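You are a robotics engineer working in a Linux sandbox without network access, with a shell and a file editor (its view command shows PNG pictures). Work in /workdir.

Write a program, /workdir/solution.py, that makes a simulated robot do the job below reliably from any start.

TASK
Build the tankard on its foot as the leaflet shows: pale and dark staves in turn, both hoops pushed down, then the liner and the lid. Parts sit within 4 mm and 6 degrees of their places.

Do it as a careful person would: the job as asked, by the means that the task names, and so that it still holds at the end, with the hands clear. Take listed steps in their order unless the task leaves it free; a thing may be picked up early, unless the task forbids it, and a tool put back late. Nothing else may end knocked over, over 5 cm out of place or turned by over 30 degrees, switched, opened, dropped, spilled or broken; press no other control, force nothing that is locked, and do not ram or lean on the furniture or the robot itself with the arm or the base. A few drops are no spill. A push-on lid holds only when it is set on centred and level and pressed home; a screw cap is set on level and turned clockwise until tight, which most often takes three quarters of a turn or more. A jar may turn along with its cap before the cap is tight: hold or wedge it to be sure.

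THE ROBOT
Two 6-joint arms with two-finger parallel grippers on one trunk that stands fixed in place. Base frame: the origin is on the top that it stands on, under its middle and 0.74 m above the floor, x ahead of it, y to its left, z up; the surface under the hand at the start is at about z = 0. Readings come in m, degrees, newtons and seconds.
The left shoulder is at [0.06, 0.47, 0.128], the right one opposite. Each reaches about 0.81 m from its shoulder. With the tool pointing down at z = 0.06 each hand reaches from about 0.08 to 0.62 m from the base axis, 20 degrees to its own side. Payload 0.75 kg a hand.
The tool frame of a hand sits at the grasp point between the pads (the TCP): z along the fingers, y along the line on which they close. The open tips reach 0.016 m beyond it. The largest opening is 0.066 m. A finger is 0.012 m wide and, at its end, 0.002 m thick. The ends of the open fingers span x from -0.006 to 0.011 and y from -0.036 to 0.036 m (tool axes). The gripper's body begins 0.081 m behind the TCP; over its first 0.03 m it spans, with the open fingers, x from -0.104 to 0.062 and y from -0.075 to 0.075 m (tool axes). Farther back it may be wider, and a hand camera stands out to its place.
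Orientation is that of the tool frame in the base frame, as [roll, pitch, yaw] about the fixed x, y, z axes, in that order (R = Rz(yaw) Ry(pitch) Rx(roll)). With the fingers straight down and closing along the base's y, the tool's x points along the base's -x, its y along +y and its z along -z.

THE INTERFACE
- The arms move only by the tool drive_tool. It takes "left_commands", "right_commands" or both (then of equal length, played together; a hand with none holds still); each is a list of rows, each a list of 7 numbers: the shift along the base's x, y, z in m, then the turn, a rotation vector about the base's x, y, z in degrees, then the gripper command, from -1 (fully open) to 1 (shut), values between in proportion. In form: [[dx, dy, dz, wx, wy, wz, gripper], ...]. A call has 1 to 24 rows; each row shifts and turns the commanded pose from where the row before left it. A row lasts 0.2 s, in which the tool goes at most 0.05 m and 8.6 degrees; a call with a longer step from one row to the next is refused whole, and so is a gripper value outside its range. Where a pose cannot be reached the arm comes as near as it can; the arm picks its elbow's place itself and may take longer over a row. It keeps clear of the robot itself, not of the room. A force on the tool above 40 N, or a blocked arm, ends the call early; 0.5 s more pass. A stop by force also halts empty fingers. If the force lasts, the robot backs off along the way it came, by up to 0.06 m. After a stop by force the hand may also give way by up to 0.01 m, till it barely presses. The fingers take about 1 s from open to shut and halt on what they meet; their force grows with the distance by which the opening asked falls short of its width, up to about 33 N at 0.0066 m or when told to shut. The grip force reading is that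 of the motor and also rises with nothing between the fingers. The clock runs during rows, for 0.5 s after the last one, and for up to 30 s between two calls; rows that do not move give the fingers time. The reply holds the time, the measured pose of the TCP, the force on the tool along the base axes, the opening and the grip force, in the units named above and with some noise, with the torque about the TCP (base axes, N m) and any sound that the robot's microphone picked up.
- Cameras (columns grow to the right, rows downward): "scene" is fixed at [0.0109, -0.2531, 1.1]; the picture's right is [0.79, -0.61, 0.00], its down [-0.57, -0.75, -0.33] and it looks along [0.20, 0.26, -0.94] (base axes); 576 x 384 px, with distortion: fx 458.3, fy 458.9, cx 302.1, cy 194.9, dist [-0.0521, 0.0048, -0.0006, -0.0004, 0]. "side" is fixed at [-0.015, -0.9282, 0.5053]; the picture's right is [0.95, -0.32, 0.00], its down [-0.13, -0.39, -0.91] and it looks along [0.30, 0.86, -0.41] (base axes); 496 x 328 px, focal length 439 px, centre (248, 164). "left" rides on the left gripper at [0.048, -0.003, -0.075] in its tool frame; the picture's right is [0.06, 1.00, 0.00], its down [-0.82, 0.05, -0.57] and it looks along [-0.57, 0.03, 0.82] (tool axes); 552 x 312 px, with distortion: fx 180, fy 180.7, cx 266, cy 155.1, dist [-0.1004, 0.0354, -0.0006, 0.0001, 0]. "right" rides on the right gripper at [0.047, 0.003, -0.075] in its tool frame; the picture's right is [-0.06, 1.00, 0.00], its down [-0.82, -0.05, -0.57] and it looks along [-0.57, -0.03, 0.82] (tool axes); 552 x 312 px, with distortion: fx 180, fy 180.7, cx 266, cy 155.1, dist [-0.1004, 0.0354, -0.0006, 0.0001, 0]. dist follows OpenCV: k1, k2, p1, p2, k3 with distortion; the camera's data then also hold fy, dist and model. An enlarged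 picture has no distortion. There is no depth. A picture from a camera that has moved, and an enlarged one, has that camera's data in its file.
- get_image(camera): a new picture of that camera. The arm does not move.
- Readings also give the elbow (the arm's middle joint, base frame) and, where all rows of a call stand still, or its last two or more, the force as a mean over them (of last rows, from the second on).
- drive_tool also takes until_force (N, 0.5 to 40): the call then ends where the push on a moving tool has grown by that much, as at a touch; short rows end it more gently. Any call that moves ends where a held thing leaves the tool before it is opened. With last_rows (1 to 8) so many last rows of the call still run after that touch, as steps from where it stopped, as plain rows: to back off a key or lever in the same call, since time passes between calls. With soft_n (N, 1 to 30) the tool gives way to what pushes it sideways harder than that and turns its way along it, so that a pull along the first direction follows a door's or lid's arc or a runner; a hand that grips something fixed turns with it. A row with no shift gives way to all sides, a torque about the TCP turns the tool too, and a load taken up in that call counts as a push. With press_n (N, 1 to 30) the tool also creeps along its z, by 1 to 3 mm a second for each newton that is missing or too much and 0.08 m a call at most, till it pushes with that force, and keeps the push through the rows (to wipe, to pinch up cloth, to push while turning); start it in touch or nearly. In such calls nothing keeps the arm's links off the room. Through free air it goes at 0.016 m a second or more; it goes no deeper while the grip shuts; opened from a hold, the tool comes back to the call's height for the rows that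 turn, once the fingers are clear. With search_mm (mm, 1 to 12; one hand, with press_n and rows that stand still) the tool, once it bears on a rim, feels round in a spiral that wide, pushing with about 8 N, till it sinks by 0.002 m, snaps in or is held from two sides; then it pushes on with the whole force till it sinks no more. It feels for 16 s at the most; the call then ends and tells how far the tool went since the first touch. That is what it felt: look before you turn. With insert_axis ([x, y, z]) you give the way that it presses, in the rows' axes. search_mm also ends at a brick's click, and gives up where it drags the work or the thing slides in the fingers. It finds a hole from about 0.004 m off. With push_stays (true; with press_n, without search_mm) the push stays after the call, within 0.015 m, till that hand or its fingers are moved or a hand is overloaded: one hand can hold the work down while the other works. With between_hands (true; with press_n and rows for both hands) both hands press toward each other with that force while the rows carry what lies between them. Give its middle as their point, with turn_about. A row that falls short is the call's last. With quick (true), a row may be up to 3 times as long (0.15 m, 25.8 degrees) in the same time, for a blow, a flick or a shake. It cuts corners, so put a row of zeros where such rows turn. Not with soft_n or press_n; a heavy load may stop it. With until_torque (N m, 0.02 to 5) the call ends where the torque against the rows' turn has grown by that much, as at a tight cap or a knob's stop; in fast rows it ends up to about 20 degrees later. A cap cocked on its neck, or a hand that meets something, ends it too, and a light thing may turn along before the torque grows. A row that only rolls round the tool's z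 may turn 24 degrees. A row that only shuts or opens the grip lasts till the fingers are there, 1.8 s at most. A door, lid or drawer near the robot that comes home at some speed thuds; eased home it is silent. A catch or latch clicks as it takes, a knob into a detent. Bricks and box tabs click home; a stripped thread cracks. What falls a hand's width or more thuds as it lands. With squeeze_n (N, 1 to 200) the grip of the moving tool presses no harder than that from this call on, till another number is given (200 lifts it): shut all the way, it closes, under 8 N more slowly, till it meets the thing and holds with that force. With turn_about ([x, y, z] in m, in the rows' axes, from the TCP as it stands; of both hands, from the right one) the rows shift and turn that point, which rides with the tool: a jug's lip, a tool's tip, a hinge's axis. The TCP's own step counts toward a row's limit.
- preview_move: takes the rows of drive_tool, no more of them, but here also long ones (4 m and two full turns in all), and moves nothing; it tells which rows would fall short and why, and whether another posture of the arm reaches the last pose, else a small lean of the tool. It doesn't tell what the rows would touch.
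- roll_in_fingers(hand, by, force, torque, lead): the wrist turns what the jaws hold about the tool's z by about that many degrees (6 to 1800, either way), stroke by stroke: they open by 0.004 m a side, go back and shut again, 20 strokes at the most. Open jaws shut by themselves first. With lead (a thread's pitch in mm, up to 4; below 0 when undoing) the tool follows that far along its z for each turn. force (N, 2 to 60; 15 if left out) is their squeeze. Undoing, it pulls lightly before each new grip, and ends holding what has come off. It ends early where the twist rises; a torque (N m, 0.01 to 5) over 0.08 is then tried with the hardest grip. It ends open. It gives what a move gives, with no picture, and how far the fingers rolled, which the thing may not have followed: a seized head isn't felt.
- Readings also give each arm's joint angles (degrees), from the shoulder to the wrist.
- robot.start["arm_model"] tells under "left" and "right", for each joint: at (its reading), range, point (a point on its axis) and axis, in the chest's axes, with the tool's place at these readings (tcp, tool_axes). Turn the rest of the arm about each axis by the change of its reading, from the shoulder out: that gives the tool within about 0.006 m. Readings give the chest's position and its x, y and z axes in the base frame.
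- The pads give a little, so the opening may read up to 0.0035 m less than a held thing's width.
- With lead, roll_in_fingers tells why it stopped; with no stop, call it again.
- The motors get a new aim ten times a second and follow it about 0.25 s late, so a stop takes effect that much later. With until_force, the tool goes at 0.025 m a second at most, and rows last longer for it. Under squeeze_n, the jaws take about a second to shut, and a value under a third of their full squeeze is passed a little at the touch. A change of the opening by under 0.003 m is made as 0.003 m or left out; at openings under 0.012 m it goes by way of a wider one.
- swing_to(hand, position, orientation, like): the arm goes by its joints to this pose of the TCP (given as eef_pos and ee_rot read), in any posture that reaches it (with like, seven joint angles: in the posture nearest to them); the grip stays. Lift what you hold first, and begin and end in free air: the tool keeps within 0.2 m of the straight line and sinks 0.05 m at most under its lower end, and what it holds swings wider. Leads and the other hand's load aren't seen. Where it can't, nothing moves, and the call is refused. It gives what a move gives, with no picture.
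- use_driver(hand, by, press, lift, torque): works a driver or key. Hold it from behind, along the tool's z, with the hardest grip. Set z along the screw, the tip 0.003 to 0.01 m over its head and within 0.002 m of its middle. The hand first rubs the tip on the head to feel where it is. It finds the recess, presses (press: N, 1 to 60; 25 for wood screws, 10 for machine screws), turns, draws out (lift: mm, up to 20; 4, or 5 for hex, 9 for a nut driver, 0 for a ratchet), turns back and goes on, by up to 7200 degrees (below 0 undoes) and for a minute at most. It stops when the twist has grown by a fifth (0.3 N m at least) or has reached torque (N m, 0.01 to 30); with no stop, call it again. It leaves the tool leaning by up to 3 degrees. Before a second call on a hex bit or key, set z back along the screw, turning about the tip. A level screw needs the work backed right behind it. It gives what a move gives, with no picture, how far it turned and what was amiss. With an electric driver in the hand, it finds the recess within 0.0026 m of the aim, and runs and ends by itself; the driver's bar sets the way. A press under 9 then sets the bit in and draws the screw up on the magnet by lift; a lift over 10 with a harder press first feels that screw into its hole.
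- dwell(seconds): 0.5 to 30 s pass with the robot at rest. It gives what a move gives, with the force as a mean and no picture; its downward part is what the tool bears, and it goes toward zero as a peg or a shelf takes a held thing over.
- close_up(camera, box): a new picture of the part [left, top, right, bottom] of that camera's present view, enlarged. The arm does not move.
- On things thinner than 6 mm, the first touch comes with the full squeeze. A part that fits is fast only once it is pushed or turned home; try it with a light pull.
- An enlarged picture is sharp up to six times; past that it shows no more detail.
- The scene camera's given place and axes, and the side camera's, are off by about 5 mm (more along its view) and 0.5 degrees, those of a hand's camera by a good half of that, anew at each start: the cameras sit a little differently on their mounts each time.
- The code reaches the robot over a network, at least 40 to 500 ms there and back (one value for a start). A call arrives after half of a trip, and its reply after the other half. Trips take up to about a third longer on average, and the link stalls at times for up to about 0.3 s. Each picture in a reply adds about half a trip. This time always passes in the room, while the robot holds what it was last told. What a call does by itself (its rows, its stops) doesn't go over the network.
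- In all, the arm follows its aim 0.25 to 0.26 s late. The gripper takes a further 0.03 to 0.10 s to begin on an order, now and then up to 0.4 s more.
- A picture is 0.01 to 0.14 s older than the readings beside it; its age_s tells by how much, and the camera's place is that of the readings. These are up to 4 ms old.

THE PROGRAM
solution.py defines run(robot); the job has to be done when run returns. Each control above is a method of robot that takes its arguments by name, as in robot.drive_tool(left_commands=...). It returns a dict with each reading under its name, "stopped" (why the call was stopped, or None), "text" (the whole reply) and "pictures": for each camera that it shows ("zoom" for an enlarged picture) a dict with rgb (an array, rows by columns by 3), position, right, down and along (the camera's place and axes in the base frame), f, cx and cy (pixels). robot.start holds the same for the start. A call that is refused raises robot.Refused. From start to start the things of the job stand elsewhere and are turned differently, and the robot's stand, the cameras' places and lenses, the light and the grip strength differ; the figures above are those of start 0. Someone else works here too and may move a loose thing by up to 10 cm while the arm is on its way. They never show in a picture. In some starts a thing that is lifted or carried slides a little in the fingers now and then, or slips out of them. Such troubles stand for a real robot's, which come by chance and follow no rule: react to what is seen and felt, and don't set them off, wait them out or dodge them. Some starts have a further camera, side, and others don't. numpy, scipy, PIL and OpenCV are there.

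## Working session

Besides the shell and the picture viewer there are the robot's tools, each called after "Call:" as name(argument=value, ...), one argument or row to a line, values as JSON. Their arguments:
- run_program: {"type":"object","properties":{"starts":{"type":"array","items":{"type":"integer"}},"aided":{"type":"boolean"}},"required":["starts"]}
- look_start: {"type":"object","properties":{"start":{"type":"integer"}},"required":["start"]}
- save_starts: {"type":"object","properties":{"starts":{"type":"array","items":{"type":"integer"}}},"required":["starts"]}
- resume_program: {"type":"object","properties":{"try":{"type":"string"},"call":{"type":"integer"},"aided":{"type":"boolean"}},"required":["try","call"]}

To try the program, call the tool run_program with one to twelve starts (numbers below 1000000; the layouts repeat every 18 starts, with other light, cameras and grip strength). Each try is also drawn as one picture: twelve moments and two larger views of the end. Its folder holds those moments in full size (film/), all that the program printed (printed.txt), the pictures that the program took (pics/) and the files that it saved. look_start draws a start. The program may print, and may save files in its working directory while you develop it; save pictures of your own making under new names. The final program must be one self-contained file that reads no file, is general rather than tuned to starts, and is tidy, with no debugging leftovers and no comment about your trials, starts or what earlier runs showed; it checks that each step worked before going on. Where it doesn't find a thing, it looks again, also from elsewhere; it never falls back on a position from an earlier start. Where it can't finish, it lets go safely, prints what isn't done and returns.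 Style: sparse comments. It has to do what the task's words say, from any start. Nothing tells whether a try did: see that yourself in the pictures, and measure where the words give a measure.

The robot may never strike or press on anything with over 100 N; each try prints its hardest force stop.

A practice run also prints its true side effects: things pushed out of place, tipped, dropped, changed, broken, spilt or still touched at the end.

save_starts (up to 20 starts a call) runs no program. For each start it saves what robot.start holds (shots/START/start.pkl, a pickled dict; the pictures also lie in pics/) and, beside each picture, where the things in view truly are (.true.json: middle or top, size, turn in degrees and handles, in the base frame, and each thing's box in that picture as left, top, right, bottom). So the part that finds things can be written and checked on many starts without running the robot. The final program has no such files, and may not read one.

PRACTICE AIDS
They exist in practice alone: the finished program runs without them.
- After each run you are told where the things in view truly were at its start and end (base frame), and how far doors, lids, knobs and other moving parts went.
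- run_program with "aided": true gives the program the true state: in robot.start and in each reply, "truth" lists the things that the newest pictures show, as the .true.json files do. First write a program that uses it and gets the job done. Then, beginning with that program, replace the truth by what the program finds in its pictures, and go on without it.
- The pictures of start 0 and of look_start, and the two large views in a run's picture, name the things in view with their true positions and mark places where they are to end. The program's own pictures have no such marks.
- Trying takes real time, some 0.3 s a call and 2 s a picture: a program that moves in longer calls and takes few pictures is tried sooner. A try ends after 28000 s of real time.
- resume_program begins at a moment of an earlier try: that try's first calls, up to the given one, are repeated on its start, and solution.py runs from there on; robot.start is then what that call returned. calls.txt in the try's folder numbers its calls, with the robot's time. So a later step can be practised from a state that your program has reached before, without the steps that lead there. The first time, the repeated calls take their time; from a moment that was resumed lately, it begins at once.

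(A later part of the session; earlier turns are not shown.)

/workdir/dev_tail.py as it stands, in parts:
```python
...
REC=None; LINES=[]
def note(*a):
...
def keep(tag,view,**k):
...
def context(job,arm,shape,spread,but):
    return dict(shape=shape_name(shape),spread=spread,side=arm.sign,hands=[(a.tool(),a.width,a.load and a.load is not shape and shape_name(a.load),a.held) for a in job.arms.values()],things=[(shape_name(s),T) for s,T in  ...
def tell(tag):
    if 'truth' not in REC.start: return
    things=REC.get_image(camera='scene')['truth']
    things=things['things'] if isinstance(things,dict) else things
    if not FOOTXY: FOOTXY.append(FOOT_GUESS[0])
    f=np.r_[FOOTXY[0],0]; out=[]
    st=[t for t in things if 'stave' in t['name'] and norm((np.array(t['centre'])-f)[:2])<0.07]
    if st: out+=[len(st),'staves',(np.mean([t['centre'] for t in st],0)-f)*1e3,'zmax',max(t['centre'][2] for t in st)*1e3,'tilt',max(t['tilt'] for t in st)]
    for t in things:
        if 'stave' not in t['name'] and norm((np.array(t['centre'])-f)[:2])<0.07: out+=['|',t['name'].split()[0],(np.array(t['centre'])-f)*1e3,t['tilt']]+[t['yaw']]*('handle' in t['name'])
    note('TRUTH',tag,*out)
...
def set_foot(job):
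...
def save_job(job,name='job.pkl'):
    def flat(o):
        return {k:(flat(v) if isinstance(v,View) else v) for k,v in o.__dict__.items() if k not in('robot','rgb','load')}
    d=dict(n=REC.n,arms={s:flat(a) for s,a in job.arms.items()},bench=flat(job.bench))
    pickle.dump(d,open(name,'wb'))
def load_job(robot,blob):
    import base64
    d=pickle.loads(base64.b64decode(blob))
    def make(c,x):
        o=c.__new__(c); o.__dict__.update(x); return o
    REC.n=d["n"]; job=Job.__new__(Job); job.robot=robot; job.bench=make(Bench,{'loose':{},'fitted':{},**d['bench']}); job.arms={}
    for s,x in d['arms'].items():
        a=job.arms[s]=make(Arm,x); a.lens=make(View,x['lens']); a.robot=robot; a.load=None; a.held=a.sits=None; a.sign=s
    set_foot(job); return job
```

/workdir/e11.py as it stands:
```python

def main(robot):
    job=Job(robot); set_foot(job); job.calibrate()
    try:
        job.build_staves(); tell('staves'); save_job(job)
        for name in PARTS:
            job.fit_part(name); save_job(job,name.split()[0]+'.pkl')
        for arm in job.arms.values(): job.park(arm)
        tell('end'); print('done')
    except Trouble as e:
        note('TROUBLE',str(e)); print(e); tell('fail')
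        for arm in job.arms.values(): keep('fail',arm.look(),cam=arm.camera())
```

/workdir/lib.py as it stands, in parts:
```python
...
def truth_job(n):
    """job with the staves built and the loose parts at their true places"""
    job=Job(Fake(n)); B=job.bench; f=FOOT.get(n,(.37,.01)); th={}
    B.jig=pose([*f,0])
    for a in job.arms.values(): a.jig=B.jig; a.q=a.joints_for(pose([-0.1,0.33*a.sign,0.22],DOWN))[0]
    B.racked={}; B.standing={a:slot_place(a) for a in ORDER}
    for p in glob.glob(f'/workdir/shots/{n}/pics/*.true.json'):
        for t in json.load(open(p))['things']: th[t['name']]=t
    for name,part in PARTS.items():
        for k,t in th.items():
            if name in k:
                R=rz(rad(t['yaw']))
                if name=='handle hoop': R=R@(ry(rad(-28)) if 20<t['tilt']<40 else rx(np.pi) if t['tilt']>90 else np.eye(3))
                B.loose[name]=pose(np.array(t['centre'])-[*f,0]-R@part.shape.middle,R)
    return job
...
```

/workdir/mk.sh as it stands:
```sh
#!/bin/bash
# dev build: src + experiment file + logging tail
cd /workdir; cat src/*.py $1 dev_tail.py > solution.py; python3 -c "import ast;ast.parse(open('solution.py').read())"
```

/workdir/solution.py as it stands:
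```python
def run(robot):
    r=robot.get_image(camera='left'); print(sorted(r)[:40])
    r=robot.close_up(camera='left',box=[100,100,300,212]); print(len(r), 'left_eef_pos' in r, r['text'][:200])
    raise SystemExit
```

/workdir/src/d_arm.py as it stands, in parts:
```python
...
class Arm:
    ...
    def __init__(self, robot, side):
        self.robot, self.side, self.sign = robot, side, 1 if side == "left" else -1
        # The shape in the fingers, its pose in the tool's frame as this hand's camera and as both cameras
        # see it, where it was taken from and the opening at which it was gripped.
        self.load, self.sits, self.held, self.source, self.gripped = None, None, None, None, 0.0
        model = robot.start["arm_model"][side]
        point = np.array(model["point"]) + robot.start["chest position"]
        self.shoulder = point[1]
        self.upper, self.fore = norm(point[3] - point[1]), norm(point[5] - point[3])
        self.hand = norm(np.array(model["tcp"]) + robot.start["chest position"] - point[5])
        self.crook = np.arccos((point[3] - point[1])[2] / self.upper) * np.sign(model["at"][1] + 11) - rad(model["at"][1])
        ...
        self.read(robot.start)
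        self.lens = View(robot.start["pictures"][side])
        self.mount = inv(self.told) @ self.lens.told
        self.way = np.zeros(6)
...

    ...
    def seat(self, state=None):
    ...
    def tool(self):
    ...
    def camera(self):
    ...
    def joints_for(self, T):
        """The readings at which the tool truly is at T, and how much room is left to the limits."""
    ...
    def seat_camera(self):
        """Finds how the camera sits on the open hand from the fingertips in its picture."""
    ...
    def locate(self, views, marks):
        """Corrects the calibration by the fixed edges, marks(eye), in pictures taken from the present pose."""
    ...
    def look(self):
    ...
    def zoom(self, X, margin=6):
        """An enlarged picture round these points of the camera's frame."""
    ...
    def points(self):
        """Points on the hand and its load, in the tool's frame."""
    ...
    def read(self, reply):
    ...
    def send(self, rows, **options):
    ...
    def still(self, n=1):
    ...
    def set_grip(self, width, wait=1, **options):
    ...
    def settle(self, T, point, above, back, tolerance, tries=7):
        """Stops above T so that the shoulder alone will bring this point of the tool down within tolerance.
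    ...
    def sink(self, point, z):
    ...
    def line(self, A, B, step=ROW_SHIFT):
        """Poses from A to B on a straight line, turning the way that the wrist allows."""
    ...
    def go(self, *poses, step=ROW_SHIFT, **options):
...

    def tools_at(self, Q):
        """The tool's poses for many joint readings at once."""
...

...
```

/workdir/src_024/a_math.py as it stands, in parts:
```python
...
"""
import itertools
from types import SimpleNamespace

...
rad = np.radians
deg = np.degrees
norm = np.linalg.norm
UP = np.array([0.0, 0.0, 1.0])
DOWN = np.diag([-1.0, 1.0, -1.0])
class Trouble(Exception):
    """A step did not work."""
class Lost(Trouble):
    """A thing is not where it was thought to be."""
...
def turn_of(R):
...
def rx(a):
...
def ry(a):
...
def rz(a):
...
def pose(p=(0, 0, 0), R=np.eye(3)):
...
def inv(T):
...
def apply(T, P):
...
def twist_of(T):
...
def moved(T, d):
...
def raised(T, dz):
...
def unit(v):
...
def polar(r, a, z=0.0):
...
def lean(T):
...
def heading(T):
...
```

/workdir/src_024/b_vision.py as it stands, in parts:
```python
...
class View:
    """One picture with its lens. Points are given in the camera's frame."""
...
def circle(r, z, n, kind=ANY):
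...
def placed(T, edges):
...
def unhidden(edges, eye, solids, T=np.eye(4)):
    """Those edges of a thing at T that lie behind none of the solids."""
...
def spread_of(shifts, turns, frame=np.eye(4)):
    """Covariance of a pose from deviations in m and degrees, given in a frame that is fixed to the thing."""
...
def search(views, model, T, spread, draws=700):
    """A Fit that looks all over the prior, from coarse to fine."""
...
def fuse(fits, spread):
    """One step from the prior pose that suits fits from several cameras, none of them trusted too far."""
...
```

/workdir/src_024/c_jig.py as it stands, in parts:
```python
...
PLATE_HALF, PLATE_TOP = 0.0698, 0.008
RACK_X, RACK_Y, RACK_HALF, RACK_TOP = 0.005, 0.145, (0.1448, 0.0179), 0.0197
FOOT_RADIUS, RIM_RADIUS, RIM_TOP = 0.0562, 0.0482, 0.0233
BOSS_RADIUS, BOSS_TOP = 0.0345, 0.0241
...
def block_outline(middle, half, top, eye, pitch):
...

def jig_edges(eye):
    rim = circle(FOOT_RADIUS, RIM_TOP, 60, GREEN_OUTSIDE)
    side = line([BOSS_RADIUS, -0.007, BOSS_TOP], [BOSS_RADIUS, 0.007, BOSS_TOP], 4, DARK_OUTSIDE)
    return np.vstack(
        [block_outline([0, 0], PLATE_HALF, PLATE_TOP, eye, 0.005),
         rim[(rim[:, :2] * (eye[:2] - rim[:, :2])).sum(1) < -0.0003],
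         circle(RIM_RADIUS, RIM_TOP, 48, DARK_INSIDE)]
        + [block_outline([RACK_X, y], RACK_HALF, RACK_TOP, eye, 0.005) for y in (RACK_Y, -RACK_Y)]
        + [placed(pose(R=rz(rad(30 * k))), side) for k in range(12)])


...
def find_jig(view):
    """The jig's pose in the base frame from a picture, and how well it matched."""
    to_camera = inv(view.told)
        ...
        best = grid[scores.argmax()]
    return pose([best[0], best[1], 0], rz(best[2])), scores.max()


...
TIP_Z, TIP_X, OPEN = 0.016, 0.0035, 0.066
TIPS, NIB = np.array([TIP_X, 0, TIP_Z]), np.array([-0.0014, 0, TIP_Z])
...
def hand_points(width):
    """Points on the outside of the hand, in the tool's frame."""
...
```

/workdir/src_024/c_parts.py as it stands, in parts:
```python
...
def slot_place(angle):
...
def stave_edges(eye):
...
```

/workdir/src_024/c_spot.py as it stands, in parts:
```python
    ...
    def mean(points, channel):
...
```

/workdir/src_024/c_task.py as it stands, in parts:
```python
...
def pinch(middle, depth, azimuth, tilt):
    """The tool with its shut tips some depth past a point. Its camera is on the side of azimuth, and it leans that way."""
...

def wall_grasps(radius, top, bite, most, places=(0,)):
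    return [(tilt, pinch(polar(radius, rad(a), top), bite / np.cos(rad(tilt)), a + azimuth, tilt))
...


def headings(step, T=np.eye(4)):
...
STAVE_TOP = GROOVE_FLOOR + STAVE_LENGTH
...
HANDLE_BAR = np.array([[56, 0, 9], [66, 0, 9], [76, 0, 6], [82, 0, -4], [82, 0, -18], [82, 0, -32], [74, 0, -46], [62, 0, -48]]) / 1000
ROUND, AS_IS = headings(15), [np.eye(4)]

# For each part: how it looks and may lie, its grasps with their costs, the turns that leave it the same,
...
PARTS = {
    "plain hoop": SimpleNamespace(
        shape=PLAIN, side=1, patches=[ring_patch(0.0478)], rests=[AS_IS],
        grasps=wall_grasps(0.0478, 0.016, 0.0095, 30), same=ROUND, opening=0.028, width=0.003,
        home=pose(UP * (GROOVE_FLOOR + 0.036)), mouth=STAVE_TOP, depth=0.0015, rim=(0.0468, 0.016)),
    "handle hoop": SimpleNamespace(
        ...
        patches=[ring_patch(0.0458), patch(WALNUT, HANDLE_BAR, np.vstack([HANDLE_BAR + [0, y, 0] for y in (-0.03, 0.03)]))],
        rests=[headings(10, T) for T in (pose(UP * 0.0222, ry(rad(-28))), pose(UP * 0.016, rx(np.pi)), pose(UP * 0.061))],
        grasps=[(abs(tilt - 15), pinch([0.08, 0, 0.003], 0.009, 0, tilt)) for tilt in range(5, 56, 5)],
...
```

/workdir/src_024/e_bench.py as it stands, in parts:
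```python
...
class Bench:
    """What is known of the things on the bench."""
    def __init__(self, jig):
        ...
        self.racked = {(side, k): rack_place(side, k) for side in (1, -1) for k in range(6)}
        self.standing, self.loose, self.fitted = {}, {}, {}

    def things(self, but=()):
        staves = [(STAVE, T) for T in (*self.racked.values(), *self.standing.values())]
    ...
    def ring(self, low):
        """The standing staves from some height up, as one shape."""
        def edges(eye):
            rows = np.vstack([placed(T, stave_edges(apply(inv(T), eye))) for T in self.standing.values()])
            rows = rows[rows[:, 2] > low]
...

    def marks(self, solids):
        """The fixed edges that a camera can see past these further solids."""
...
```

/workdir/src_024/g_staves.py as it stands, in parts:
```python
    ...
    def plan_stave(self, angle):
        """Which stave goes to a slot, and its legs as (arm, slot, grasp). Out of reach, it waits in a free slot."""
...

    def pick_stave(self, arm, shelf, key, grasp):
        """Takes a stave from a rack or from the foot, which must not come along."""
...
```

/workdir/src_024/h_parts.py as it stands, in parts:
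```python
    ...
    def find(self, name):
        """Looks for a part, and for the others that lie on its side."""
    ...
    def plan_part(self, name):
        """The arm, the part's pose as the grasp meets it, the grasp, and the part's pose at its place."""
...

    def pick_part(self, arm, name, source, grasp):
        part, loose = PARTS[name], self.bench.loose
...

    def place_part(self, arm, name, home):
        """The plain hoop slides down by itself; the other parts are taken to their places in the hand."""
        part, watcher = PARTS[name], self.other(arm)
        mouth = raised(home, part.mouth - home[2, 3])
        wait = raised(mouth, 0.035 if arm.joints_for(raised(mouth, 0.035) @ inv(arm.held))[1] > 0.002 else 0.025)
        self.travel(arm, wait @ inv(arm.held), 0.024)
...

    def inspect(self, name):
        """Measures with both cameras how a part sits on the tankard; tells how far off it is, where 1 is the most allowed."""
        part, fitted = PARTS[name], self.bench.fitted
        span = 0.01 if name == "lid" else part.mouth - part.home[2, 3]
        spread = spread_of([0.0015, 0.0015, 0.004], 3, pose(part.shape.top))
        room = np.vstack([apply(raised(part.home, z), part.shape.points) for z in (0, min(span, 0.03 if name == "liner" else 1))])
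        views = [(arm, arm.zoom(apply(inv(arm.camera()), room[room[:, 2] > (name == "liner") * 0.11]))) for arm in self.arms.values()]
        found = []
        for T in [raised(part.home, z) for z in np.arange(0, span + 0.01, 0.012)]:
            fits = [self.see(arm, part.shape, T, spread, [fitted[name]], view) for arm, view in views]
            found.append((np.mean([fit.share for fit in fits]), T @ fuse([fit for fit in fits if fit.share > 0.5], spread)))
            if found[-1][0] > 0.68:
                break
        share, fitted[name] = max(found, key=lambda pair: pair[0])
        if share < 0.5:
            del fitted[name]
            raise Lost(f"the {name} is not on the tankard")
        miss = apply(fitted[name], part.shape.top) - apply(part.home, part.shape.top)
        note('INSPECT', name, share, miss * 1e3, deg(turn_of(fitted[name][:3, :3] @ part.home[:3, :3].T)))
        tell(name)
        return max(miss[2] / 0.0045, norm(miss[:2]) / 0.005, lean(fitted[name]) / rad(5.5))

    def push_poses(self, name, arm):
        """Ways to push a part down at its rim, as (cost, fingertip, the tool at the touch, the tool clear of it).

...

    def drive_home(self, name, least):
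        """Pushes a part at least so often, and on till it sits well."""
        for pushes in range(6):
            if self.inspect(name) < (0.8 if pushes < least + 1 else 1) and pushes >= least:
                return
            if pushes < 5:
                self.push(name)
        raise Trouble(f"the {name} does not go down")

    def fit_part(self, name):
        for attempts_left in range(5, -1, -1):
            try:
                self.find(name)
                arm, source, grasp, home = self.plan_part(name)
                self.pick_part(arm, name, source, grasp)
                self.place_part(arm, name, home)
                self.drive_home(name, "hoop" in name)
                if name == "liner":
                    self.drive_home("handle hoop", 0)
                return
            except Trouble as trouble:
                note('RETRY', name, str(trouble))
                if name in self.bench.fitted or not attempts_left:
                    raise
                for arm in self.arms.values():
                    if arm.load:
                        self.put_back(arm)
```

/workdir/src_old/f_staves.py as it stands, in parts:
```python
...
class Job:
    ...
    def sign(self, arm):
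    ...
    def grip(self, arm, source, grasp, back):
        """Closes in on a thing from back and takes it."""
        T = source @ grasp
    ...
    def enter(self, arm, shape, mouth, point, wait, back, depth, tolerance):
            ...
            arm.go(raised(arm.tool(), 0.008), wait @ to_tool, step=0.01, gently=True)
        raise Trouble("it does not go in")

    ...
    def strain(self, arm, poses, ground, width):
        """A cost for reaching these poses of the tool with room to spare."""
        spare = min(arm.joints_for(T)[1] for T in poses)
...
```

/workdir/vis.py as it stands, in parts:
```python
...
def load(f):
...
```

```bash
cd /workdir && python3 - <<'E'
def edit(p,*pairs):
    s=open(p).read()
    for a,b in pairs:
        assert s.count(a)==1,(p,a[:60],s.count(a))
        s=s.replace(a,b)
    open(p,'w').write(s)
edit('src/a_math.py',('import itertools\n','import contextlib\nimport itertools\n'))
edit('src/c_jig.py',('''def jig_edges(eye):
    rim = circle(FOOT_RADIUS, RIM_TOP, 60, GREEN_OUTSIDE)
    side = line([BOSS_RADIUS, -0.007, BOSS_TOP], [BOSS_RADIUS, 0.007, BOSS_TOP], 4, DARK_OUTSIDE)
    return np.vstack(
        [block_outline([0, 0], PLATE_HALF, PLATE_TOP, eye, 0.005),
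         rim[(rim[:, :2] * (eye[:2] - rim[:, :2])).sum(1) < -0.0003],
         circle(RIM_RADIUS, RIM_TOP, 48, DARK_INSIDE)]
        + [block_outline([RACK_X, y], RACK_HALF, RACK_TOP, eye, 0.005) for y in (RACK_Y, -RACK_Y)]
        + [placed(pose(R=rz(rad(30 * k))), side) for k in range(12)])
''','''def foot_edges(eye):
    rim = circle(FOOT_RADIUS, RIM_TOP, 60, GREEN_OUTSIDE)
    side = line([BOSS_RADIUS, -0.007, BOSS_TOP], [BOSS_RADIUS, 0.007, BOSS_TOP], 4, DARK_OUTSIDE)
    return np.vstack([rim[(rim[:, :2] * (eye[:2] - rim[:, :2])).sum(1) < -0.0003], circle(RIM_RADIUS, RIM_TOP, 48, DARK_INSIDE)]
                     + [placed(pose(R=rz(rad(30 * k))), side) for k in range(12)])


def jig_edges(eye):
    racks = [block_outline([RACK_X, y], RACK_HALF, RACK_TOP, eye, 0.005) for y in (RACK_Y, -RACK_Y)]
    return np.vstack([block_outline([0, 0], PLATE_HALF, PLATE_TOP, eye, 0.005), foot_edges(eye), *racks])
'''),('''    """The jig's pose in the base frame from a picture, and how well it matched."""''','''    """The jig's x, y and heading in the base frame from a picture, and how well it matched."""'''),
('''    return pose([best[0], best[1], 0], rz(best[2])), scores.max()''','''    return best, scores.max()'''))
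edit('src/e_bench.py',('''        self.standing, self.loose, self.fitted = {}, {}, {}
''','''        self.standing, self.loose, self.fitted = {}, {}, {}
        self.sway = np.zeros(3)
'''),('''        """The standing staves from some height up, as one shape."""''','''        """The foot and the standing staves from some height up, as one shape."""'''),
('''            rows = np.vstack([placed(T, stave_edges(apply(inv(T), eye))) for T in self.standing.values()])''','''            rows = np.vstack([foot_edges(eye)] + [placed(T, stave_edges(apply(inv(T), eye))) for T in self.standing.values()])'''))
edit('src/c_task.py',('''ROUND, AS_IS = headings(15), [np.eye(4)]
''','''HANDLE_LYING = pose(UP * 0.0222, ry(rad(-28)))
ROUND, AS_IS = headings(15), [np.eye(4)]
'''),("(pose(UP * 0.0222, ry(rad(-28))), pose(UP * 0.016, rx(np.pi))","(HANDLE_LYING, pose(UP * 0.016, rx(np.pi))"))
E
cat > src/f_job.py <<'E'


# ----------------------------------------------------------------- the job

STAVE_FOOT = np.array([0.0065, 0.0, 0.0])
# The far half first. The row grows at both ends.
ORDER = (30, 60, 90, 0, 330, 300, 270, 240, 210, 180, 120, 150)
# Poses of the left hand, mirrored for the right: x, y, z, yaw and tilt.
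CALIBRATION_VIEWS = ((-0.06, 0.13, 0.21, 0, 0), (-0.03, 0.1, 0.2, -60, 0), (-0.1, 0.1, 0.19, -10, 20),
                     (-0.02, 0.06, 0.17, -130, 5), (-0.04, 0.02, 0.16, -50, 25))
SEARCH_VIEWS = ((-0.03, 0.35, 0.31, -90, 0), (-0.03, 0.26, 0.31, -90, 5), (-0.2, 0.18, 0.31, -90, 0), (0.07, 0.33, 0.3, -60, 5),
                (-0.18, 0.32, 0.31, -110, 0), (-0.05, 0.2, 0.3, -90, 22), (-0.22, 0.25, 0.31, -20, 0),
                (-0.1, 0.25, 0.31, -20, 0), (0.0, 0.28, 0.3, -10, 10), (0.0, 0.42, 0.31, -80, 0))
PUSH_OPENING = 0.05


class Job:
    def __init__(self, robot):
        self.robot = robot
        self.arms = {1: Arm(robot, "left"), -1: Arm(robot, "right")}
        self.bench = None
        self.todo = ["staves", *PARTS]

    # -- getting about

    def other(self, arm):
        return self.arms[-arm.sign]

    def ground(self, arm, margin=0.012):
        other = self.other(arm)
        return self.bench.ground(margin, more=[apply(other.tool(), other.points())])

    def park(self, arm):
        T = pose([-0.1, 0.33 * arm.sign, 0.22], DOWN)
        if norm((arm.tool() - T)[:3, 3]) > 0.04:
            arm.travel(T, self.ground(arm))

    def travel(self, arm, T, margin=0.012):
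        self.park(self.other(arm))
        arm.travel(T, self.ground(arm, margin))

    def tour(self, arm, views):
        """Stops at each of these views that the arm can get to."""
        for x, y, z, yaw, tilt in views:
            T = pose([x, y * arm.sign, z], rz(rad(yaw * arm.sign)) @ DOWN @ ry(-rad(tilt)))
            if arm.joints_for(T)[1] > 0:
                try:
                    self.travel(arm, T, 0.02)
                except Trouble:
                    continue
                yield

    def strain(self, arm, poses, ground, width):
        """A cost for reaching these poses of the tool with room to spare."""
        reached = [arm.joints_for(T) for T in poses]
        spare = min(spare for _, spare in reached)
        if spare < 0.002:
            return np.inf
        depth = max(ground.depth(apply(T, hand_points(width))).max() for T in poses)
        return np.inf if depth > ground.margin else 1000 * max(0.03 - spare, 0) + 4000 * depth + 3 * abs(reached[0][0][5])

    def easiest(self, arm, choices, ground, width, lifts=(0,)):
        """Of some (cost, pose of the tool), the one with the least cost and strain."""
        return min(((cost + self.strain(arm, [raised(T, z) for z in lifts], ground, width), T) for cost, T in choices),
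                   key=lambda choice: choice[0], default=(np.inf, None))

    def watch(self, arm, best=140):
        """Puts the open hand where its camera has the tankard's mouth in view, near the best azimuth."""
        views = [(abs(azimuth - best) + 300 * r + abs(tilt - 35), pinch(polar(r, rad(azimuth * arm.sign), z), 0, azimuth * arm.sign, tilt))
                 for azimuth in (95, 110, 125, 140) for r, z in ((0.12, 0.17), (0.15, 0.18), (0.18, 0.2)) for tilt in (35, 45)]
        cost, T = self.easiest(arm, views, self.ground(arm, 0.02), OPEN)
        if cost == np.inf:
            raise Trouble(f"the {arm.side} hand has no room to look from")
        if norm((arm.tool() - T)[:3, 3]) > 0.012:
            arm.travel(T, self.ground(arm))
        arm.set_grip(OPEN)
        self.fix(arm)

    def stand_back(self, arm):
        """Takes this hand away from the tankard, then lets both watch it."""
        self.park(self.other(arm))
        self.watch(arm)
        self.watch(self.other(arm))

    def two_looks(self):
        """Stops with both hands watching the tankard, then once more from elsewhere."""
        for azimuth in (140, 100):
            for arm in self.arms.values():
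                self.watch(arm, azimuth)
            yield

    # -- measuring

    def hands(self, but=None):
        return [solid for arm in self.arms.values() for solid in arm.solids(but)]

    def fix(self, arm, views=()):
        view = arm.look()
        before = arm.tool()  # dev
        fit = arm.locate([view, *views], self.bench.marks(self.hands()))
        note('fix', arm.side, fit and (fit.count, round(fit.share, 2)), twist_of(inv(before) @ arm.tool()) * [1e3, 1e3, 1e3, 57, 57, 57])
        if not self.bench.racked: keep('fix', view, T=inv(arm.camera()), E=self.bench.marks(self.hands())(arm.camera()[:3, 3]), cam=arm.camera())  # dev
        return fit

    def find_bench(self):
        """Finds the jig roughly, as most cameras see it."""
        pictures = self.robot.start["pictures"]
        for _ in range(3):
            places = [place for place, score in (find_jig(View(picture)) for picture in pictures.values()) if score > 0.18]
            if len(places) > 1:
                x, y, yaw = np.median(places, 0)
                self.bench = Bench(pose([x, y, 0], rz(yaw)))
                for arm in self.arms.values():
                    arm.jig = self.bench.jig
                return
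            for arm in self.arms.values():
                arm.go(moved(arm.tool(), [0, 0.06 * arm.sign, 0.02]))
            pictures = {camera: self.robot.get_image(camera=camera)["pictures"][camera] for camera in pictures}
        raise Trouble("the foot was not found")

    def calibrate(self):
        for side, arm in self.arms.items():
            seated = arm.seat_camera()
            arm.go(raised(arm.tool(), 0.015), pose([-0.1, 0.33 * side, 0.24], DOWN))
            if not (seated or arm.seat_camera()):
                raise Trouble(f"the {arm.side} camera does not see its fingers")
        for arm in self.arms.values():
            if sum(self.fix(arm) is not None for _ in self.tour(arm, CALIBRATION_VIEWS)) < 2:
                raise Trouble(f"the {arm.side} camera does not see the foot")

    def see(self, arm, shape, T, spread, but=(), view=None):
        """Fits a thing that is thought to be at T; the fit, in the camera's frame, also has the picture and the pose found."""
        view = view or arm.zoom(apply(inv(arm.camera()) @ T, shape.points), 6 + 400 * np.sqrt(spread[2, 2]))
        solids = self.hands(shape) + self.bench.solids(but)

        def model(eye):
            return unhidden(shape.edges(eye), eye, solids, T)
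        fit = search([view], model, inv(arm.camera()) @ T, spread)
        fit.view, fit.pose, fit.doubt = view, arm.camera() @ fit.T, spread_of(0.0005, 0.5)
        note('see', arm.side, fit.count, round(fit.share, 2), fit.x * [1e3, 1e3, 1e3, 57, 57, 57])
        keep('see', view, T=fit.T, T0=inv(arm.camera()) @ T, E=model(inv(fit.T)[:3, 3]), cam=arm.camera(), **context(self, arm, shape, spread, but))
        return fit

    def see_held(self, arm):
        """Measures how the load sits in the fingers; gives the picture."""
        T, tips = arm.tool() @ arm.sits, inv(arm.sits) @ pose(TIPS - [0, 0, 0.003])
        spread = spread_of([0.002, 0.0012, 0.002], [1, 3, 1.5], tips)
        fit = self.see(arm, arm.load, T, spread)
        if fit.share < 0.62:
            wide = self.see(arm, arm.load, T, spread_of([0.005, 0.002, 0.006], [4, 10, 4], tips))
            fit = wide if wide.share > fit.share + 0.05 else fit
        if fit.share < 0.4:
            raise Trouble("it is not seen in the fingers")
        arm.held = arm.sits = arm.seat() @ fit.T
        return fit.view

    def see_mouth(self, views):
        """How far the staves' tops have swayed, from some (arm, picture); not a number if none shows them."""
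        mouth, spread = self.bench.ring(STAVE_TOP - 0.02), spread_of([0.003, 0.003, 0.001], [0.3, 0.3, 2], pose(UP * STAVE_TOP))
        fits = [fit for arm, view in views if (fit := self.see(arm, mouth, np.eye(4), spread, view=view)).share > 0.45]
        return apply(fuse(fits, spread), UP * STAVE_TOP) * [1, 1, 0] if fits else np.full(3, np.nan)

    def check_staves(self):
        for _ in self.two_looks():
            self.bench.sway = self.see_mouth([(arm, None) for arm in self.arms.values()])
            note('MOUTH', self.bench.sway * 1e3)
            if np.isfinite(self.bench.sway).all():
                return
        raise Trouble("the staves do not stand")

    def measure(self, arm, watcher):
        """Measures where the hand is and how its load sits.

        If the other hand watches, it sees the load from the side and tells how the tankard's mouth has swayed.
        """
        view = self.see_held(arm)
        fixed = self.fix(arm, [view])
        if not watcher:
            return np.zeros(3)
        T, tips = arm.tool() @ arm.held, inv(arm.held) @ pose(TIPS)
        spread = spread_of(0.004, 2, tips)
        aside = watcher.zoom(apply(inv(watcher.camera()), np.vstack([apply(T, arm.load.points), self.bench.ring(0.11).points])), 8)
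        fits = [self.see(arm, arm.load, T, spread, view=view), self.see(watcher, arm.load, T, spread, view=aside)]
        fits[0].doubt += spread_of(0.0007 if fixed else 0.004, 0.2 if fixed else 1, tips)
        step = fuse([fit for fit in fits if fit.share > 0.55], spread)
        arm.held = arm.held @ step
        note('fused', twist_of(step) * [1e3, 1e3, 1e3, 57, 57, 57])
        return self.see_mouth([(watcher, aside)])

    # -- handling

    def grip(self, arm, shape, source, grasp, back, width, **options):
        """Closes in on a thing from back and takes it."""
        T = source @ grasp
        arm.go(moved(T, back * 0.009), step=0.015)
        arm.settle(T, TIPS, 0, back * 0.007, 0.001)
        if abs(apply(arm.tool(), TIPS)[2] - apply(T, TIPS)[2]) > 0.002:
            arm.sink(TIPS, apply(T, TIPS)[2])
        opening = arm.width
        arm.set_grip(0, wait=4, **options)
        note('width', arm.width * 1e3, (apply(arm.tool(), TIPS) - apply(T, TIPS)) * 1e3)
        if not 0.4 * width < arm.width < width + 0.004:
            self.let_go(arm, opening)
            raise Lost("the fingers missed it")
        arm.load, arm.source, arm.gripped = shape, source, arm.width
        arm.held = arm.sits = inv(arm.tool()) @ source

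    def enter(self, arm, mouth, point, wait, back, depth, tolerance, watcher=None):
        """Brings the load from its pose wait into an opening at mouth, till its point is some depth down."""
        level, above = apply(mouth, point)[2], 0.01 if watcher else 0.008
        at_rest = self.measure(arm, watcher)

        def measure():
            change = np.nan_to_num(self.measure(arm, watcher) - at_rest)
            if watcher: note('sway', at_rest * 1e3, change * 1e3)
            return unit(change) * max(norm(change) - 0.001, 0)

        def inside(sway):
            T = arm.tool() @ arm.held
            miss = apply(T, point) - apply(mouth, point) - sway
            note('entry', miss * 1e3, deg(turn_of(T[:3, :3] @ mouth[:3, :3].T)))
            return -miss[2] - (0.04 * lean(T) if watcher else 0) > depth and norm(miss[:2]) < 0.005

        for attempt in range(5):
            sway = measure() if attempt else np.zeros(3)
            lead, T = apply(arm.held, point), moved(mouth, sway) @ inv(arm.held)
            arm.go(moved(T, back + UP * (above + 0.002)), step=0.01, gently=True)
            if arm.settle(T, lead, above, back, tolerance) < 0.0025:
                for push in (0.004, 0.006):
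                    arm.sink(lead, level - depth - push)
                    if inside(sway):
                        if inside(measure()):
                            return
                        break
            lift = level + 0.014 - apply(arm.tool() @ arm.held, point)[2]
            arm.go(raised(arm.tool(), max(lift, 0.008)), wait @ inv(arm.held), step=0.01, gently=True)
        raise Trouble("it does not go in")

    def let_go(self, arm, opening):
        arm.load = None
        arm.set_grip(opening, wait=3)
        T = arm.tool()
        arm.go(moved(T, unit(UP - T[:3, 2]) * 0.035), step=0.012, gently=True)

    def put_back(self, arm):
        """Sets the load, if there is one, down where it was taken from."""
        if arm.load:
            T, foot = arm.source @ inv(arm.held), apply(arm.held, STAVE_FOOT)
            if norm((arm.tool() - T)[:2, 3]) > 0.01:
                self.travel(arm, raised(T, 0.034))
                self.fix(arm)
                arm.settle(raised(T, 0.016), foot, 0.008, UP * 0.004, 0.0007)
            arm.go(T, step=0.004, gently=True, rest=2)
            self.let_go(arm, arm.gripped + 0.016)
E
python3 - <<'E'
s=open('/workdir/src/g_staves.py').read()
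s=s[:s.index('    def pick_stave')]+'''    def pick_stave(self, arm, source, grasp, from_foot):
        """Takes a stave from a rack or from the foot, which must not come along."""
        def foot_seen():
            return self.see(arm, self.bench.ring(0.02), np.eye(4), spread_of(0.0007, [0.3, 0.3, 1.5])).share if from_foot else 1

        back = unit(UP - (source @ grasp)[:3, 2])
        self.fix(arm)
        before = foot_seen()
        self.grip(arm, STAVE, source, grasp, back, 0.009)
        arm.lift()
        if foot_seen() < 0.55 * before:
            note('JAM')
            raise Trouble("a stave sticks in the foot")

    def place_stave(self, arm, angle):
        """Comes in from outside and from the free side, where the wedge-shaped stave has room."""
        slot = slot_place(angle)
        free = [s for s in (1, -1) if (angle + 30 * s) % 360 not in self.bench.standing]
        aside = slot[:3, 1] * sum(free)
        away = slot[:3, 0] * (2, 1, 0.7)[len(free)] + aside
        mouth = moved(slot, UP * (BOSS_TOP - GROOVE_FLOOR) + aside * 0.0008)
        wait = moved(mouth, UP * 0.024 + away * 0.01)
        if arm.joints_for(wait @ inv(arm.held))[1] < 0:
            wait = raised(wait, -0.006)
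        self.travel(arm, wait @ inv(arm.held))
        self.enter(arm, mouth, STAVE_FOOT, wait, (UP + away) * 0.004, 0.004, 0.0006)
        arm.go(moved(slot, -aside * 0.0004 - UP * 0.001) @ inv(arm.held), step=0.004, rest=2)
        note('seat', twist_of(inv(slot) @ arm.tool() @ arm.held) * [1e3, 1e3, 1e3, 57, 57, 57], arm.force)
        if (arm.tool() @ arm.held)[2, 3] > GROOVE_FLOOR + 0.0015:
            arm.sink(apply(arm.held, STAVE_FOOT), GROOVE_FLOOR - 0.003)
        self.let_go(arm, 0.024)

    def stands(self, arm, angle):
        """Whether a stave is seen in this slot, from here or else from above it."""
        slot, spread = slot_place(angle), spread_of([0.0007, 0.0015, 0.001], 1.5)
        if self.see(arm, STAVE, slot, spread).share > 0.45:
            return True
        arm.set_grip(OPEN)
        return any(self.fix(arm) and self.see(arm, STAVE, slot, spread).share > 0.55 for _ in self.tour(arm, CALIBRATION_VIEWS))

    def move_stave(self, arm, shelf, key, grasp, angle):
        source = shelf[key]
        for _ in range(5):
            arm.set_grip(0.03)
            self.travel(arm, moved(source @ grasp, unit(UP - (source @ grasp)[:3, 2]) * 0.035))
            del shelf[key]
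            try:
                self.pick_stave(arm, source, grasp, shelf is self.bench.standing)
                self.place_stave(arm, angle)
            except Trouble as trouble:
                note('RETRY', angle, str(trouble))
                self.put_back(arm)
            if self.stands(arm, angle):
                self.bench.standing[angle] = slot_place(angle)
                return
            note('NOT STANDING')
            shelf[key] = source
        raise Trouble(f"no stave stands in the slot at {angle} degrees")

    def build_staves(self):
        for angle in ORDER:
            key, legs = self.plan_stave(angle)
            note('PLAN', angle, key, [(a.side, v, round(deg(np.arccos(-g[2, 2])))) for a, v, g in legs])
            shelf = self.bench.racked
            for arm, slot, grasp in legs:
                self.move_stave(arm, shelf, key, grasp, slot)
                shelf, key = self.bench.standing, slot
        self.stand_back(arm)
'''
open('/workdir/src/g_staves.py','w').write(s)
E
```

```text
(no output)
```

```bash
cd /workdir && cat > ed.py <<'E'
def edit(p,*pairs):
    p='/workdir/src/'+p; s=open(p).read()
    for a,b in pairs:
        assert s.count(a)==1,(p,a[:60],s.count(a))
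        s=s.replace(a,b)
    open(p,'w').write(s)
def swap(p,start,end,new):
    """replace from start up to (not including) end; end None = to the end"""
    p='/workdir/src/'+p; s=open(p).read(); i=s.index(start); j=s.index(end,i) if end else len(s)
    open(p,'w').write(s[:i]+new+s[j:])
E
python3 - <<'E'
from ed import *
edit('d_arm.py',('''    def tools_at(self, Q):''','''    def lift(self):
        self.go(raised(self.tool(), 0.034), step=0.01, gently=True)

    def tools_at(self, Q):'''))
edit('g_staves.py',('''        back = unit(UP - (source @ grasp)[:3, 2])
        self.fix(arm)
        before = foot_seen()
        self.grip(arm, STAVE, source, grasp, back, 0.009)
''','''        before = foot_seen()
        self.grip(arm, STAVE, source, grasp, 0.009)
'''))
swap('g_staves.py','    def move_stave','    def build_staves','''    def move_stave(self, arm, shelf, key, grasp, angle):
        source = shelf[key]
        for _ in range(5):
            self.hover(arm, source @ grasp, 0.03)
            self.fix(arm)
            del shelf[key]
            taken = False
            try:
                self.pick_stave(arm, source, grasp, shelf is self.bench.standing)
                taken = True
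                self.place_stave(arm, angle)
            except Trouble as trouble:
                note('RETRY', angle, str(trouble))
                if arm.load or not taken:
                    self.put_back(arm)
                    shelf[key] = source
                    continue
            if not self.stands(arm, angle):
                break
            self.bench.standing[angle] = slot_place(angle)
            return
        raise Trouble(f"no stave stands in the slot at {angle} degrees")

''')
edit('f_job.py',('''    def grip(self, arm, shape, source, grasp, back, width, **options):
        """Closes in on a thing from back and takes it."""
        T = source @ grasp
''','''    def hover(self, arm, T, opening):
        arm.set_grip(opening)
        self.travel(arm, moved(T, way_out(T) * 0.038))

    def grip(self, arm, shape, source, grasp, width, **options):
        T = source @ grasp
        back = way_out(T)
'''),('''        T = arm.tool()
        arm.go(moved(T, unit(UP - T[:3, 2]) * 0.035), step=0.012, gently=True)''','''        arm.go(moved(arm.tool(), way_out(arm.tool()) * 0.035), step=0.012, gently=True)'''))
edit('c_task.py',('''def wall_grasps(''','''def way_out(T):
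    return unit(UP - T[:3, 2])


def wall_grasps('''))
swap('h_parts.py','    def pick_part','    def place_part','''    def take(self, arm, name, source, grasp, **options):
        """Looks again from close by, as the part may have been moved, and grips it."""
        part, loose = PARTS[name], self.bench.loose
        self.hover(arm, source @ grasp, part.opening)
        level = inv(pose(R=source[:3, :3]))
        fit = self.see(arm, part.shape, source, spread_of([0.004, 0.004, 0.002], [1, 1, 3], level), [loose[name]])
        del loose[name]
        if fit.share < 0.55:
            raise Lost(f"the {name} has been moved")
        self.grip(arm, part.shape, fit.pose, grasp, part.width, **options)

    def turn_over(self, name):
        """Turns the handle hoop right side up.

        Lifted in a loose grip it swings till it hangs. Gripped hard, it is tipped further and laid down on its far rim.
        """
        part, T = PARTS[name], self.bench.loose[name]
        ground, plans = self.bench.ground(0.008, [T]), []
        middle, corner = apply(T, part.shape.middle) * [1, 1, 0], apply(T, HANDLE_CORNER)
        rests = [pose(middle, rz(heading(T) + rad(a))) @ moved(HANDLE_LYING, -part.shape.middle * [1, 1, 0]) for a in (0, 180, 25, -25, 155, -155)]
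        rests = [rest for rest in rests if ground.depth(apply(rest, part.shape.points) + UP * 0.012).max() < 0.001]

        def grasps(point, outward):
            return [(abs(tilt - 35), pinch(point, 0.004, deg(outward) + 90 - 90 * side, tilt * side)) for tilt in range(20, 46, 5) for side in (1, -1)]

        for arm in self.arms.values():
            first = self.easiest(arm, grasps(corner, heading(T)), ground, part.opening, (0.14, 0))
            side = np.sign(first[1][:3, 0] @ T[:3, 0])
            last = [(cost, tool) for rest in rests for cost, tool in grasps(apply(rest, HANDLE_CORNER), heading(rest)) if tool[:3, 0] @ rest[:3, 0] * side < 0]
            last = self.easiest(arm, last, ground, part.opening, (0.09, 0))
            plans.append((first[0] + last[0], arm, first[1], last[1]))
        cost, arm, first, last = min(plans, key=lambda plan: plan[0])
        if cost == np.inf:
            raise Trouble(f"the {name} cannot be turned over")
        note('FLIP', cost, arm.side, deg(np.arccos(-first[2, 2])), deg(np.arccos(-last[2, 2])), first[:3, 3] * 1e3, last[:3, 3] * 1e3)
        try:
            self.take(arm, name, T, inv(T) @ first, squeeze_n=2.5)
            arm.go(raised(arm.tool(), 0.02), raised(moved(first, (middle - corner) * [1, 1, 0]), 0.14), step=0.012, gently=True, rest=4)
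            keep('hang', arm.look(), cam=arm.camera()); keep('hang2', self.other(arm).look(), cam=arm.camera()); tell('hang', name)
        finally:
            arm.send(arm.still(3), squeeze_n=200)
        arm.go(raised(last, 0.1), step=0.02)
        keep('hang', arm.look(), cam=arm.camera()); tell('tipped', name)
        arm.go(last, step=0.008, gently=True, rest=2)
        keep('hang', arm.look(), cam=arm.camera()); tell('down', name); note('force', arm.force, (arm.tool() - last)[:3, 3] * 1e3)
        self.let_go(arm, part.opening)
        tell('flipped', name)

''')
edit('h_parts.py',('''        mouth = raised(home, part.mouth - home[2, 3])
''','''        mouth = moved(home, UP * (part.mouth - home[2, 3]) + self.bench.sway)
'''))
swap('h_parts.py','    def inspect','    def push_poses','''    def inspect(self, name):
        """Measures with both cameras how a part sits on the tankard; tells how far off it is, where 1 is the most allowed."""
        part, fitted = PARTS[name], self.bench.fitted
        span = 0.01 if name == "lid" else part.mouth - part.home[2, 3]
        spread = spread_of([0.0015, 0.0015, 0.004], 3, pose(part.shape.top))
        room = np.vstack([apply(raised(part.home, z), part.shape.points) for z in (0, min(span, 0.03 if name == "liner" else 1))])
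        found = []
        for _ in self.two_looks():
            views = [(arm, arm.zoom(apply(inv(arm.camera()), room[room[:, 2] > (name == "liner") * 0.11]))) for arm in self.arms.values()]
            for T in [raised(part.home, z) for z in np.arange(0, span + 0.01, 0.012)]:
                fits = [self.see(arm, part.shape, T, spread, [fitted[name]], view) for arm, view in views]
                found.append((np.mean([fit.share for fit in fits]), T @ fuse([fit for fit in fits if fit.share > 0.5], spread)))
                if found[-1][0] > 0.68:
                    break
            share, T = max(found, key=lambda pair: pair[0])
            if share > 0.5:
                fitted[name], miss = T, apply(T, part.shape.top) - apply(part.home, part.shape.top)
                note('INSPECT', name, share, miss * 1e3, deg(turn_of(T[:3, :3] @ part.home[:3, :3].T)))
                tell(name)
                return max(miss[2] / 0.004, norm(miss[:2]) / 0.004, lean(T) / rad(6))
        del fitted[name]
        raise Lost(f"the {name} is not on the tankard")

''')
swap('h_parts.py','    def drive_home',None,'''    def drive_home(self, name, least):
        """Pushes a part at least so often, and on till it sits well; tells whether it does."""
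        for pushes in range(6):
            off = self.inspect(name)
            if pushes >= least and off < (0.8 if pushes < least + 2 else 1):
                return True
            if pushes < 5:
                self.push(name)
        if off > 2:
            raise Trouble(f"the {name} does not go down")
        return False

    def fit_part(self, name):
        """Tells whether the part sits within its tolerance."""
        for _ in range(8):
            self.check_staves()
            self.find(name)
            try:
                if self.bench.loose[name][2, 2] < 0:
                    self.turn_over(name)
                    continue
                arm, source, grasp, home = self.plan_part(name)
                self.take(arm, name, source, grasp)
                arm.lift()
                self.see_held(arm)
                self.place_part(arm, name, home)
                return self.drive_home(name, "hoop" in name)
            except Trouble as trouble:
                note('RETRY', name, str(trouble))
                if name in self.bench.fitted:
                    raise
                for arm in self.arms.values():
                    self.put_back(arm)
        raise Trouble(f"the {name} could not be fitted")

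    # -- the whole

    def build(self):
        self.find_bench()
        set_foot(self)  # dev
        self.calibrate()
        self.build_staves()
        self.todo.remove("staves")
        tell('staves'); save_job(self)
        self.fit_parts()

    def fit_parts(self):
        for name in PARTS:
            if name in self.bench.fitted: continue  # dev
            if name == "lid" and not self.drive_home("handle hoop", 0):
                self.todo.append("handle hoop")
            if self.fit_part(name):
                self.todo.remove(name)
            save_job(self, name.split()[0] + '.pkl')  # dev

    def wind_up(self):
        for step, arm in itertools.product((self.put_back, self.park), self.arms.values()):
            with contextlib.suppress(Trouble, self.robot.Refused):
                step(arm)
''')
edit('c_task.py',('HANDLE_LYING = pose(UP * 0.0222, ry(rad(-28)))','HANDLE_CORNER, HANDLE_LYING = np.array([0.08, 0, 0]), pose(UP * 0.0222, ry(rad(-28)))'))
s=open('dev_tail.py').read()
s=s.replace("def tell(tag):","def tell(tag,which=None):").replace("    if not FOOTXY:","    if which: return note('TRUTH',tag,[(t['centre'],t['yaw'],t['tilt']) for t in things if which in t['name']])\n    if not FOOTXY:")
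s=s.replace("d=dict(n=REC.n,","d=dict(n=REC.n,todo=job.todo,").replace("{'loose':{},'fitted':{},**d['bench']}); job.arms={}","{'loose':{},'fitted':{},'sway':np.zeros(3),**d['bench']}); job.arms={}; job.todo=d.get('todo',list(PARTS))")
open('dev_tail.py','w').write(s)
open('e11.py','w').write('''
def main(robot):
    job=Job(robot) if 'BLOB' not in globals() else load_job(robot,BLOB)
    try:
        job.fit_parts() if job.bench else job.build()
    except (Trouble,robot.Refused) as e:
        note('TROUBLE',str(e)); print(e); tell('fail')
        for arm in job.arms.values(): keep('fail',arm.look(),cam=arm.camera())
    if job.bench: job.wind_up()
    tell('end'); print('not done:' if job.todo else 'done',*job.todo)
''')
open('e12.py','w').write('''
def main(robot):
    job=Job(robot); job.find_bench(); set_foot(job); job.calibrate(); save_job(job)
    job.find('handle hoop'); note('LOOSE',job.bench.loose['handle hoop'][:3].ravel())
    job.turn_over('handle hoop')
    job.find('handle hoop'); note('LOOSE',job.bench.loose['handle hoop'][:3].ravel())
''')
E
cat > t25.py <<'E'
from lib import *
def note(*a): print(*a)
class Stop(Exception): pass
def take(*a,**k): raise Stop
import lib; lib.note=note
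job=truth_job(13); job.take=take
for a in job.arms.values(): a.send=lambda *a,**k:None
T0=job.bench.loose['handle hoop']; print(T0)
for h in range(0,360,45):
    job.bench.loose['handle hoop']=pose(T0[:3,3],rz(rad(h))@T0[:3,:3])
    try: job.turn_over('handle hoop')
    except Stop: pass
    except Trouble as e: print(h,e)
E
sed -i 's/job=Job(Fake(n)); B=job.bench; f=FOOT.get(n,(.37,.01)); th={}/job=Job(Fake(n)); B=job.bench=Bench(np.eye(4)); f=FOOT.get(n,(.37,.01)); th={}/' lib.py; export OMP_NUM_THREADS=1; python3 t25.py
```

```text
[[-0.98 -0.17 -0.    0.12]
 [-0.17  0.98  0.   -0.36]
 [ 0.    0.   -1.    0.02]
 [ 0.    0.    0.    1.  ]]
FLIP 14.510008707988952 right 45.0 35.0 [  32.83 -373.31   28.21] [ 154.51 -377.41   67.58]
FLIP 17.113075582237116 right 35.0 29.999999999999993 [  69.34 -427.2    29.09] [  54.64 -404.87   68.4 ]
FLIP 24.629519888261626 right 25.000000000000004 29.999999999999993 [ 131.75 -439.03   29.6 ] [  87.42 -330.73   68.4 ]
FLIP 5.438632622835201 right 35.0 35.0 [ 191.05 -409.86   25.07] [  81.63 -361.     71.6 ]
FLIP 19.332786926855047 right 19.999999999999993 35.0 [ 203.6  -343.2    27.33] [  86.1  -340.83   71.6 ]
225 the handle hoop cannot be turned over
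270 the handle hoop cannot be turned over
315 the handle hoop cannot be turned over
```

```bash
cd /workdir && python3 - <<'E'
from ed import *
swap('h_parts.py','        def grasps(point, outward):','        cost, arm, first, last = min(','''        def grasps(T, best, sides):
            return [(abs(tilt - best), pinch(apply(T, HANDLE_CORNER), 0.004, deg(heading(T)) + 90 - 90 * side, tilt * side))
                    for tilt in range(0, 61, 5) for side in sides if tilt > best - 40]

        for arm, side in itertools.product(self.arms.values(), (1, -1)):
            here, first = self.easiest(arm, grasps(T, 35, [side]), ground, part.opening, (0.14, 0))
            tipped = [way for rest in rests for way in grasps(rest, 70 - deg(np.arccos(-first[2, 2])), [-side])]
            there, last = self.easiest(arm, tipped, ground, part.opening, (0.09, 0))
            plans.append((here + there, arm, first, last))
''')
edit('h_parts.py',("for tilt in range(0, 61, 5) for side in sides if tilt > best - 40]","for tilt in range(0, 61, 5)]"),("def grasps(T, best, sides):","def grasps(T, best, side):"),("grasps(T, 35, [side])","grasps(T, 35, side)"),("[-side])]","-side)]"))
E
export OMP_NUM_THREADS=1; python3 t25.py | tail -8; ./mk.sh e12.py
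```

```text
FLIP 13.598053977238672 right 45.0 25.000000000000004 [  32.83 -373.31   28.21] [ 154.15 -351.92   69.15]
FLIP 17.113075582237116 right 35.0 29.999999999999993 [  69.34 -427.2    29.09] [  54.64 -404.87   68.4 ]
FLIP 34.629519888261626 right 25.000000000000004 29.999999999999993 [ 131.75 -439.03   29.6 ] [  87.42 -330.73   68.4 ]
FLIP 5.438632622835201 right 35.0 35.0 [ 191.05 -409.86   25.07] [  81.63 -361.     71.6 ]
FLIP 34.33278692685506 right 19.999999999999993 35.0 [ 203.6  -343.2    27.33] [  86.1  -340.83   71.6 ]
225 the handle hoop cannot be turned over
270 the handle hoop cannot be turned over
FLIP 50.412718091642134 right 14.999999999999996 35.0 [  46.69 -308.77   27.94] [  56.38 -315.56   71.6 ]
```

Call:
run_program(
  starts=[13],
  aided=true,
)

```text
start 13: the program ran to its end; ended at 104 s after 64 calls; force stops 0; side effects: none; picture: runs/026_start13/film.png
truly, at the start (base frame, m): pale stave middle [0.163, 0.155, 0.067], turned -180.0 degrees; pale stave middle [0.208, 0.155, 0.067], turned -180.0 degrees; pale stave middle [0.253, 0.155, 0.067], turned -180.0 degrees; pale stave middle [0.298, 0.155, 0.067], turned -180.0 degrees; pale stave middle [0.343, 0.155, 0.067], turned -180.0 degrees; pale stave middle [0.388, 0.155, 0.067], turned -180.0 degrees; dark stave middle [0.162, -0.135, 0.067], turned 0.0 degrees; dark stave middle [0.207, -0.135, 0.067], turned 0.0 degrees; dark stave middle [0.252, -0.135, 0.067], turned 0.0 degrees; dark stave middle [0.297, -0.135, 0.067], turned 0.0 degrees; dark stave middle [0.342, -0.135, 0.067], turned 0.0 degrees; dark stave middle [0.387, -0.135, 0.067], turned 0.0 degrees; plain hoop middle [0.16, 0.298, 0.008], turned -144.0 degrees; handle hoop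 middle [0.367, -0.352, 0.036], turned -170.0 degrees; steel liner middle [0.335, 0.309, 0.064], turned -59.0 degrees; tankard lid middle [0.389, -0.257, 0.022], turned 164.0 degrees
truly, at the end (base frame, m): pale stave middle [0.163, 0.155, 0.067], turned -180.0 degrees; pale stave middle [0.208, 0.155, 0.067], turned -180.0 degrees; pale stave middle [0.253, 0.155, 0.067], turned -180.0 degrees; pale stave middle [0.298, 0.155, 0.067], turned -180.0 degrees; pale stave middle [0.343, 0.155, 0.067], turned -180.0 degrees; pale stave middle [0.388, 0.155, 0.067], turned -180.0 degrees; dark stave middle [0.162, -0.135, 0.067], turned 0.0 degrees; dark stave middle [0.207, -0.135, 0.067], turned 0.0 degrees; dark stave middle [0.252, -0.135, 0.067], turned 0.0 degrees; dark stave middle [0.297, -0.135, 0.067], turned 0.0 degrees; dark stave middle [0.342, -0.135, 0.067], turned 0.0 degrees; dark stave middle [0.387, -0.135, 0.067], turned 0.0 degrees; plain hoop middle [0.16, 0.298, 0.008], turned -144.0 degrees; handle hoop middle [0.372, -0.355, 0.016], turned -15.0 degrees; steel liner middle [0.335, 0.309, 0.064], turned -59.0 degrees; tankard lid middle [0.389, -0.257, 0.022], turned 164.0 degrees
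```

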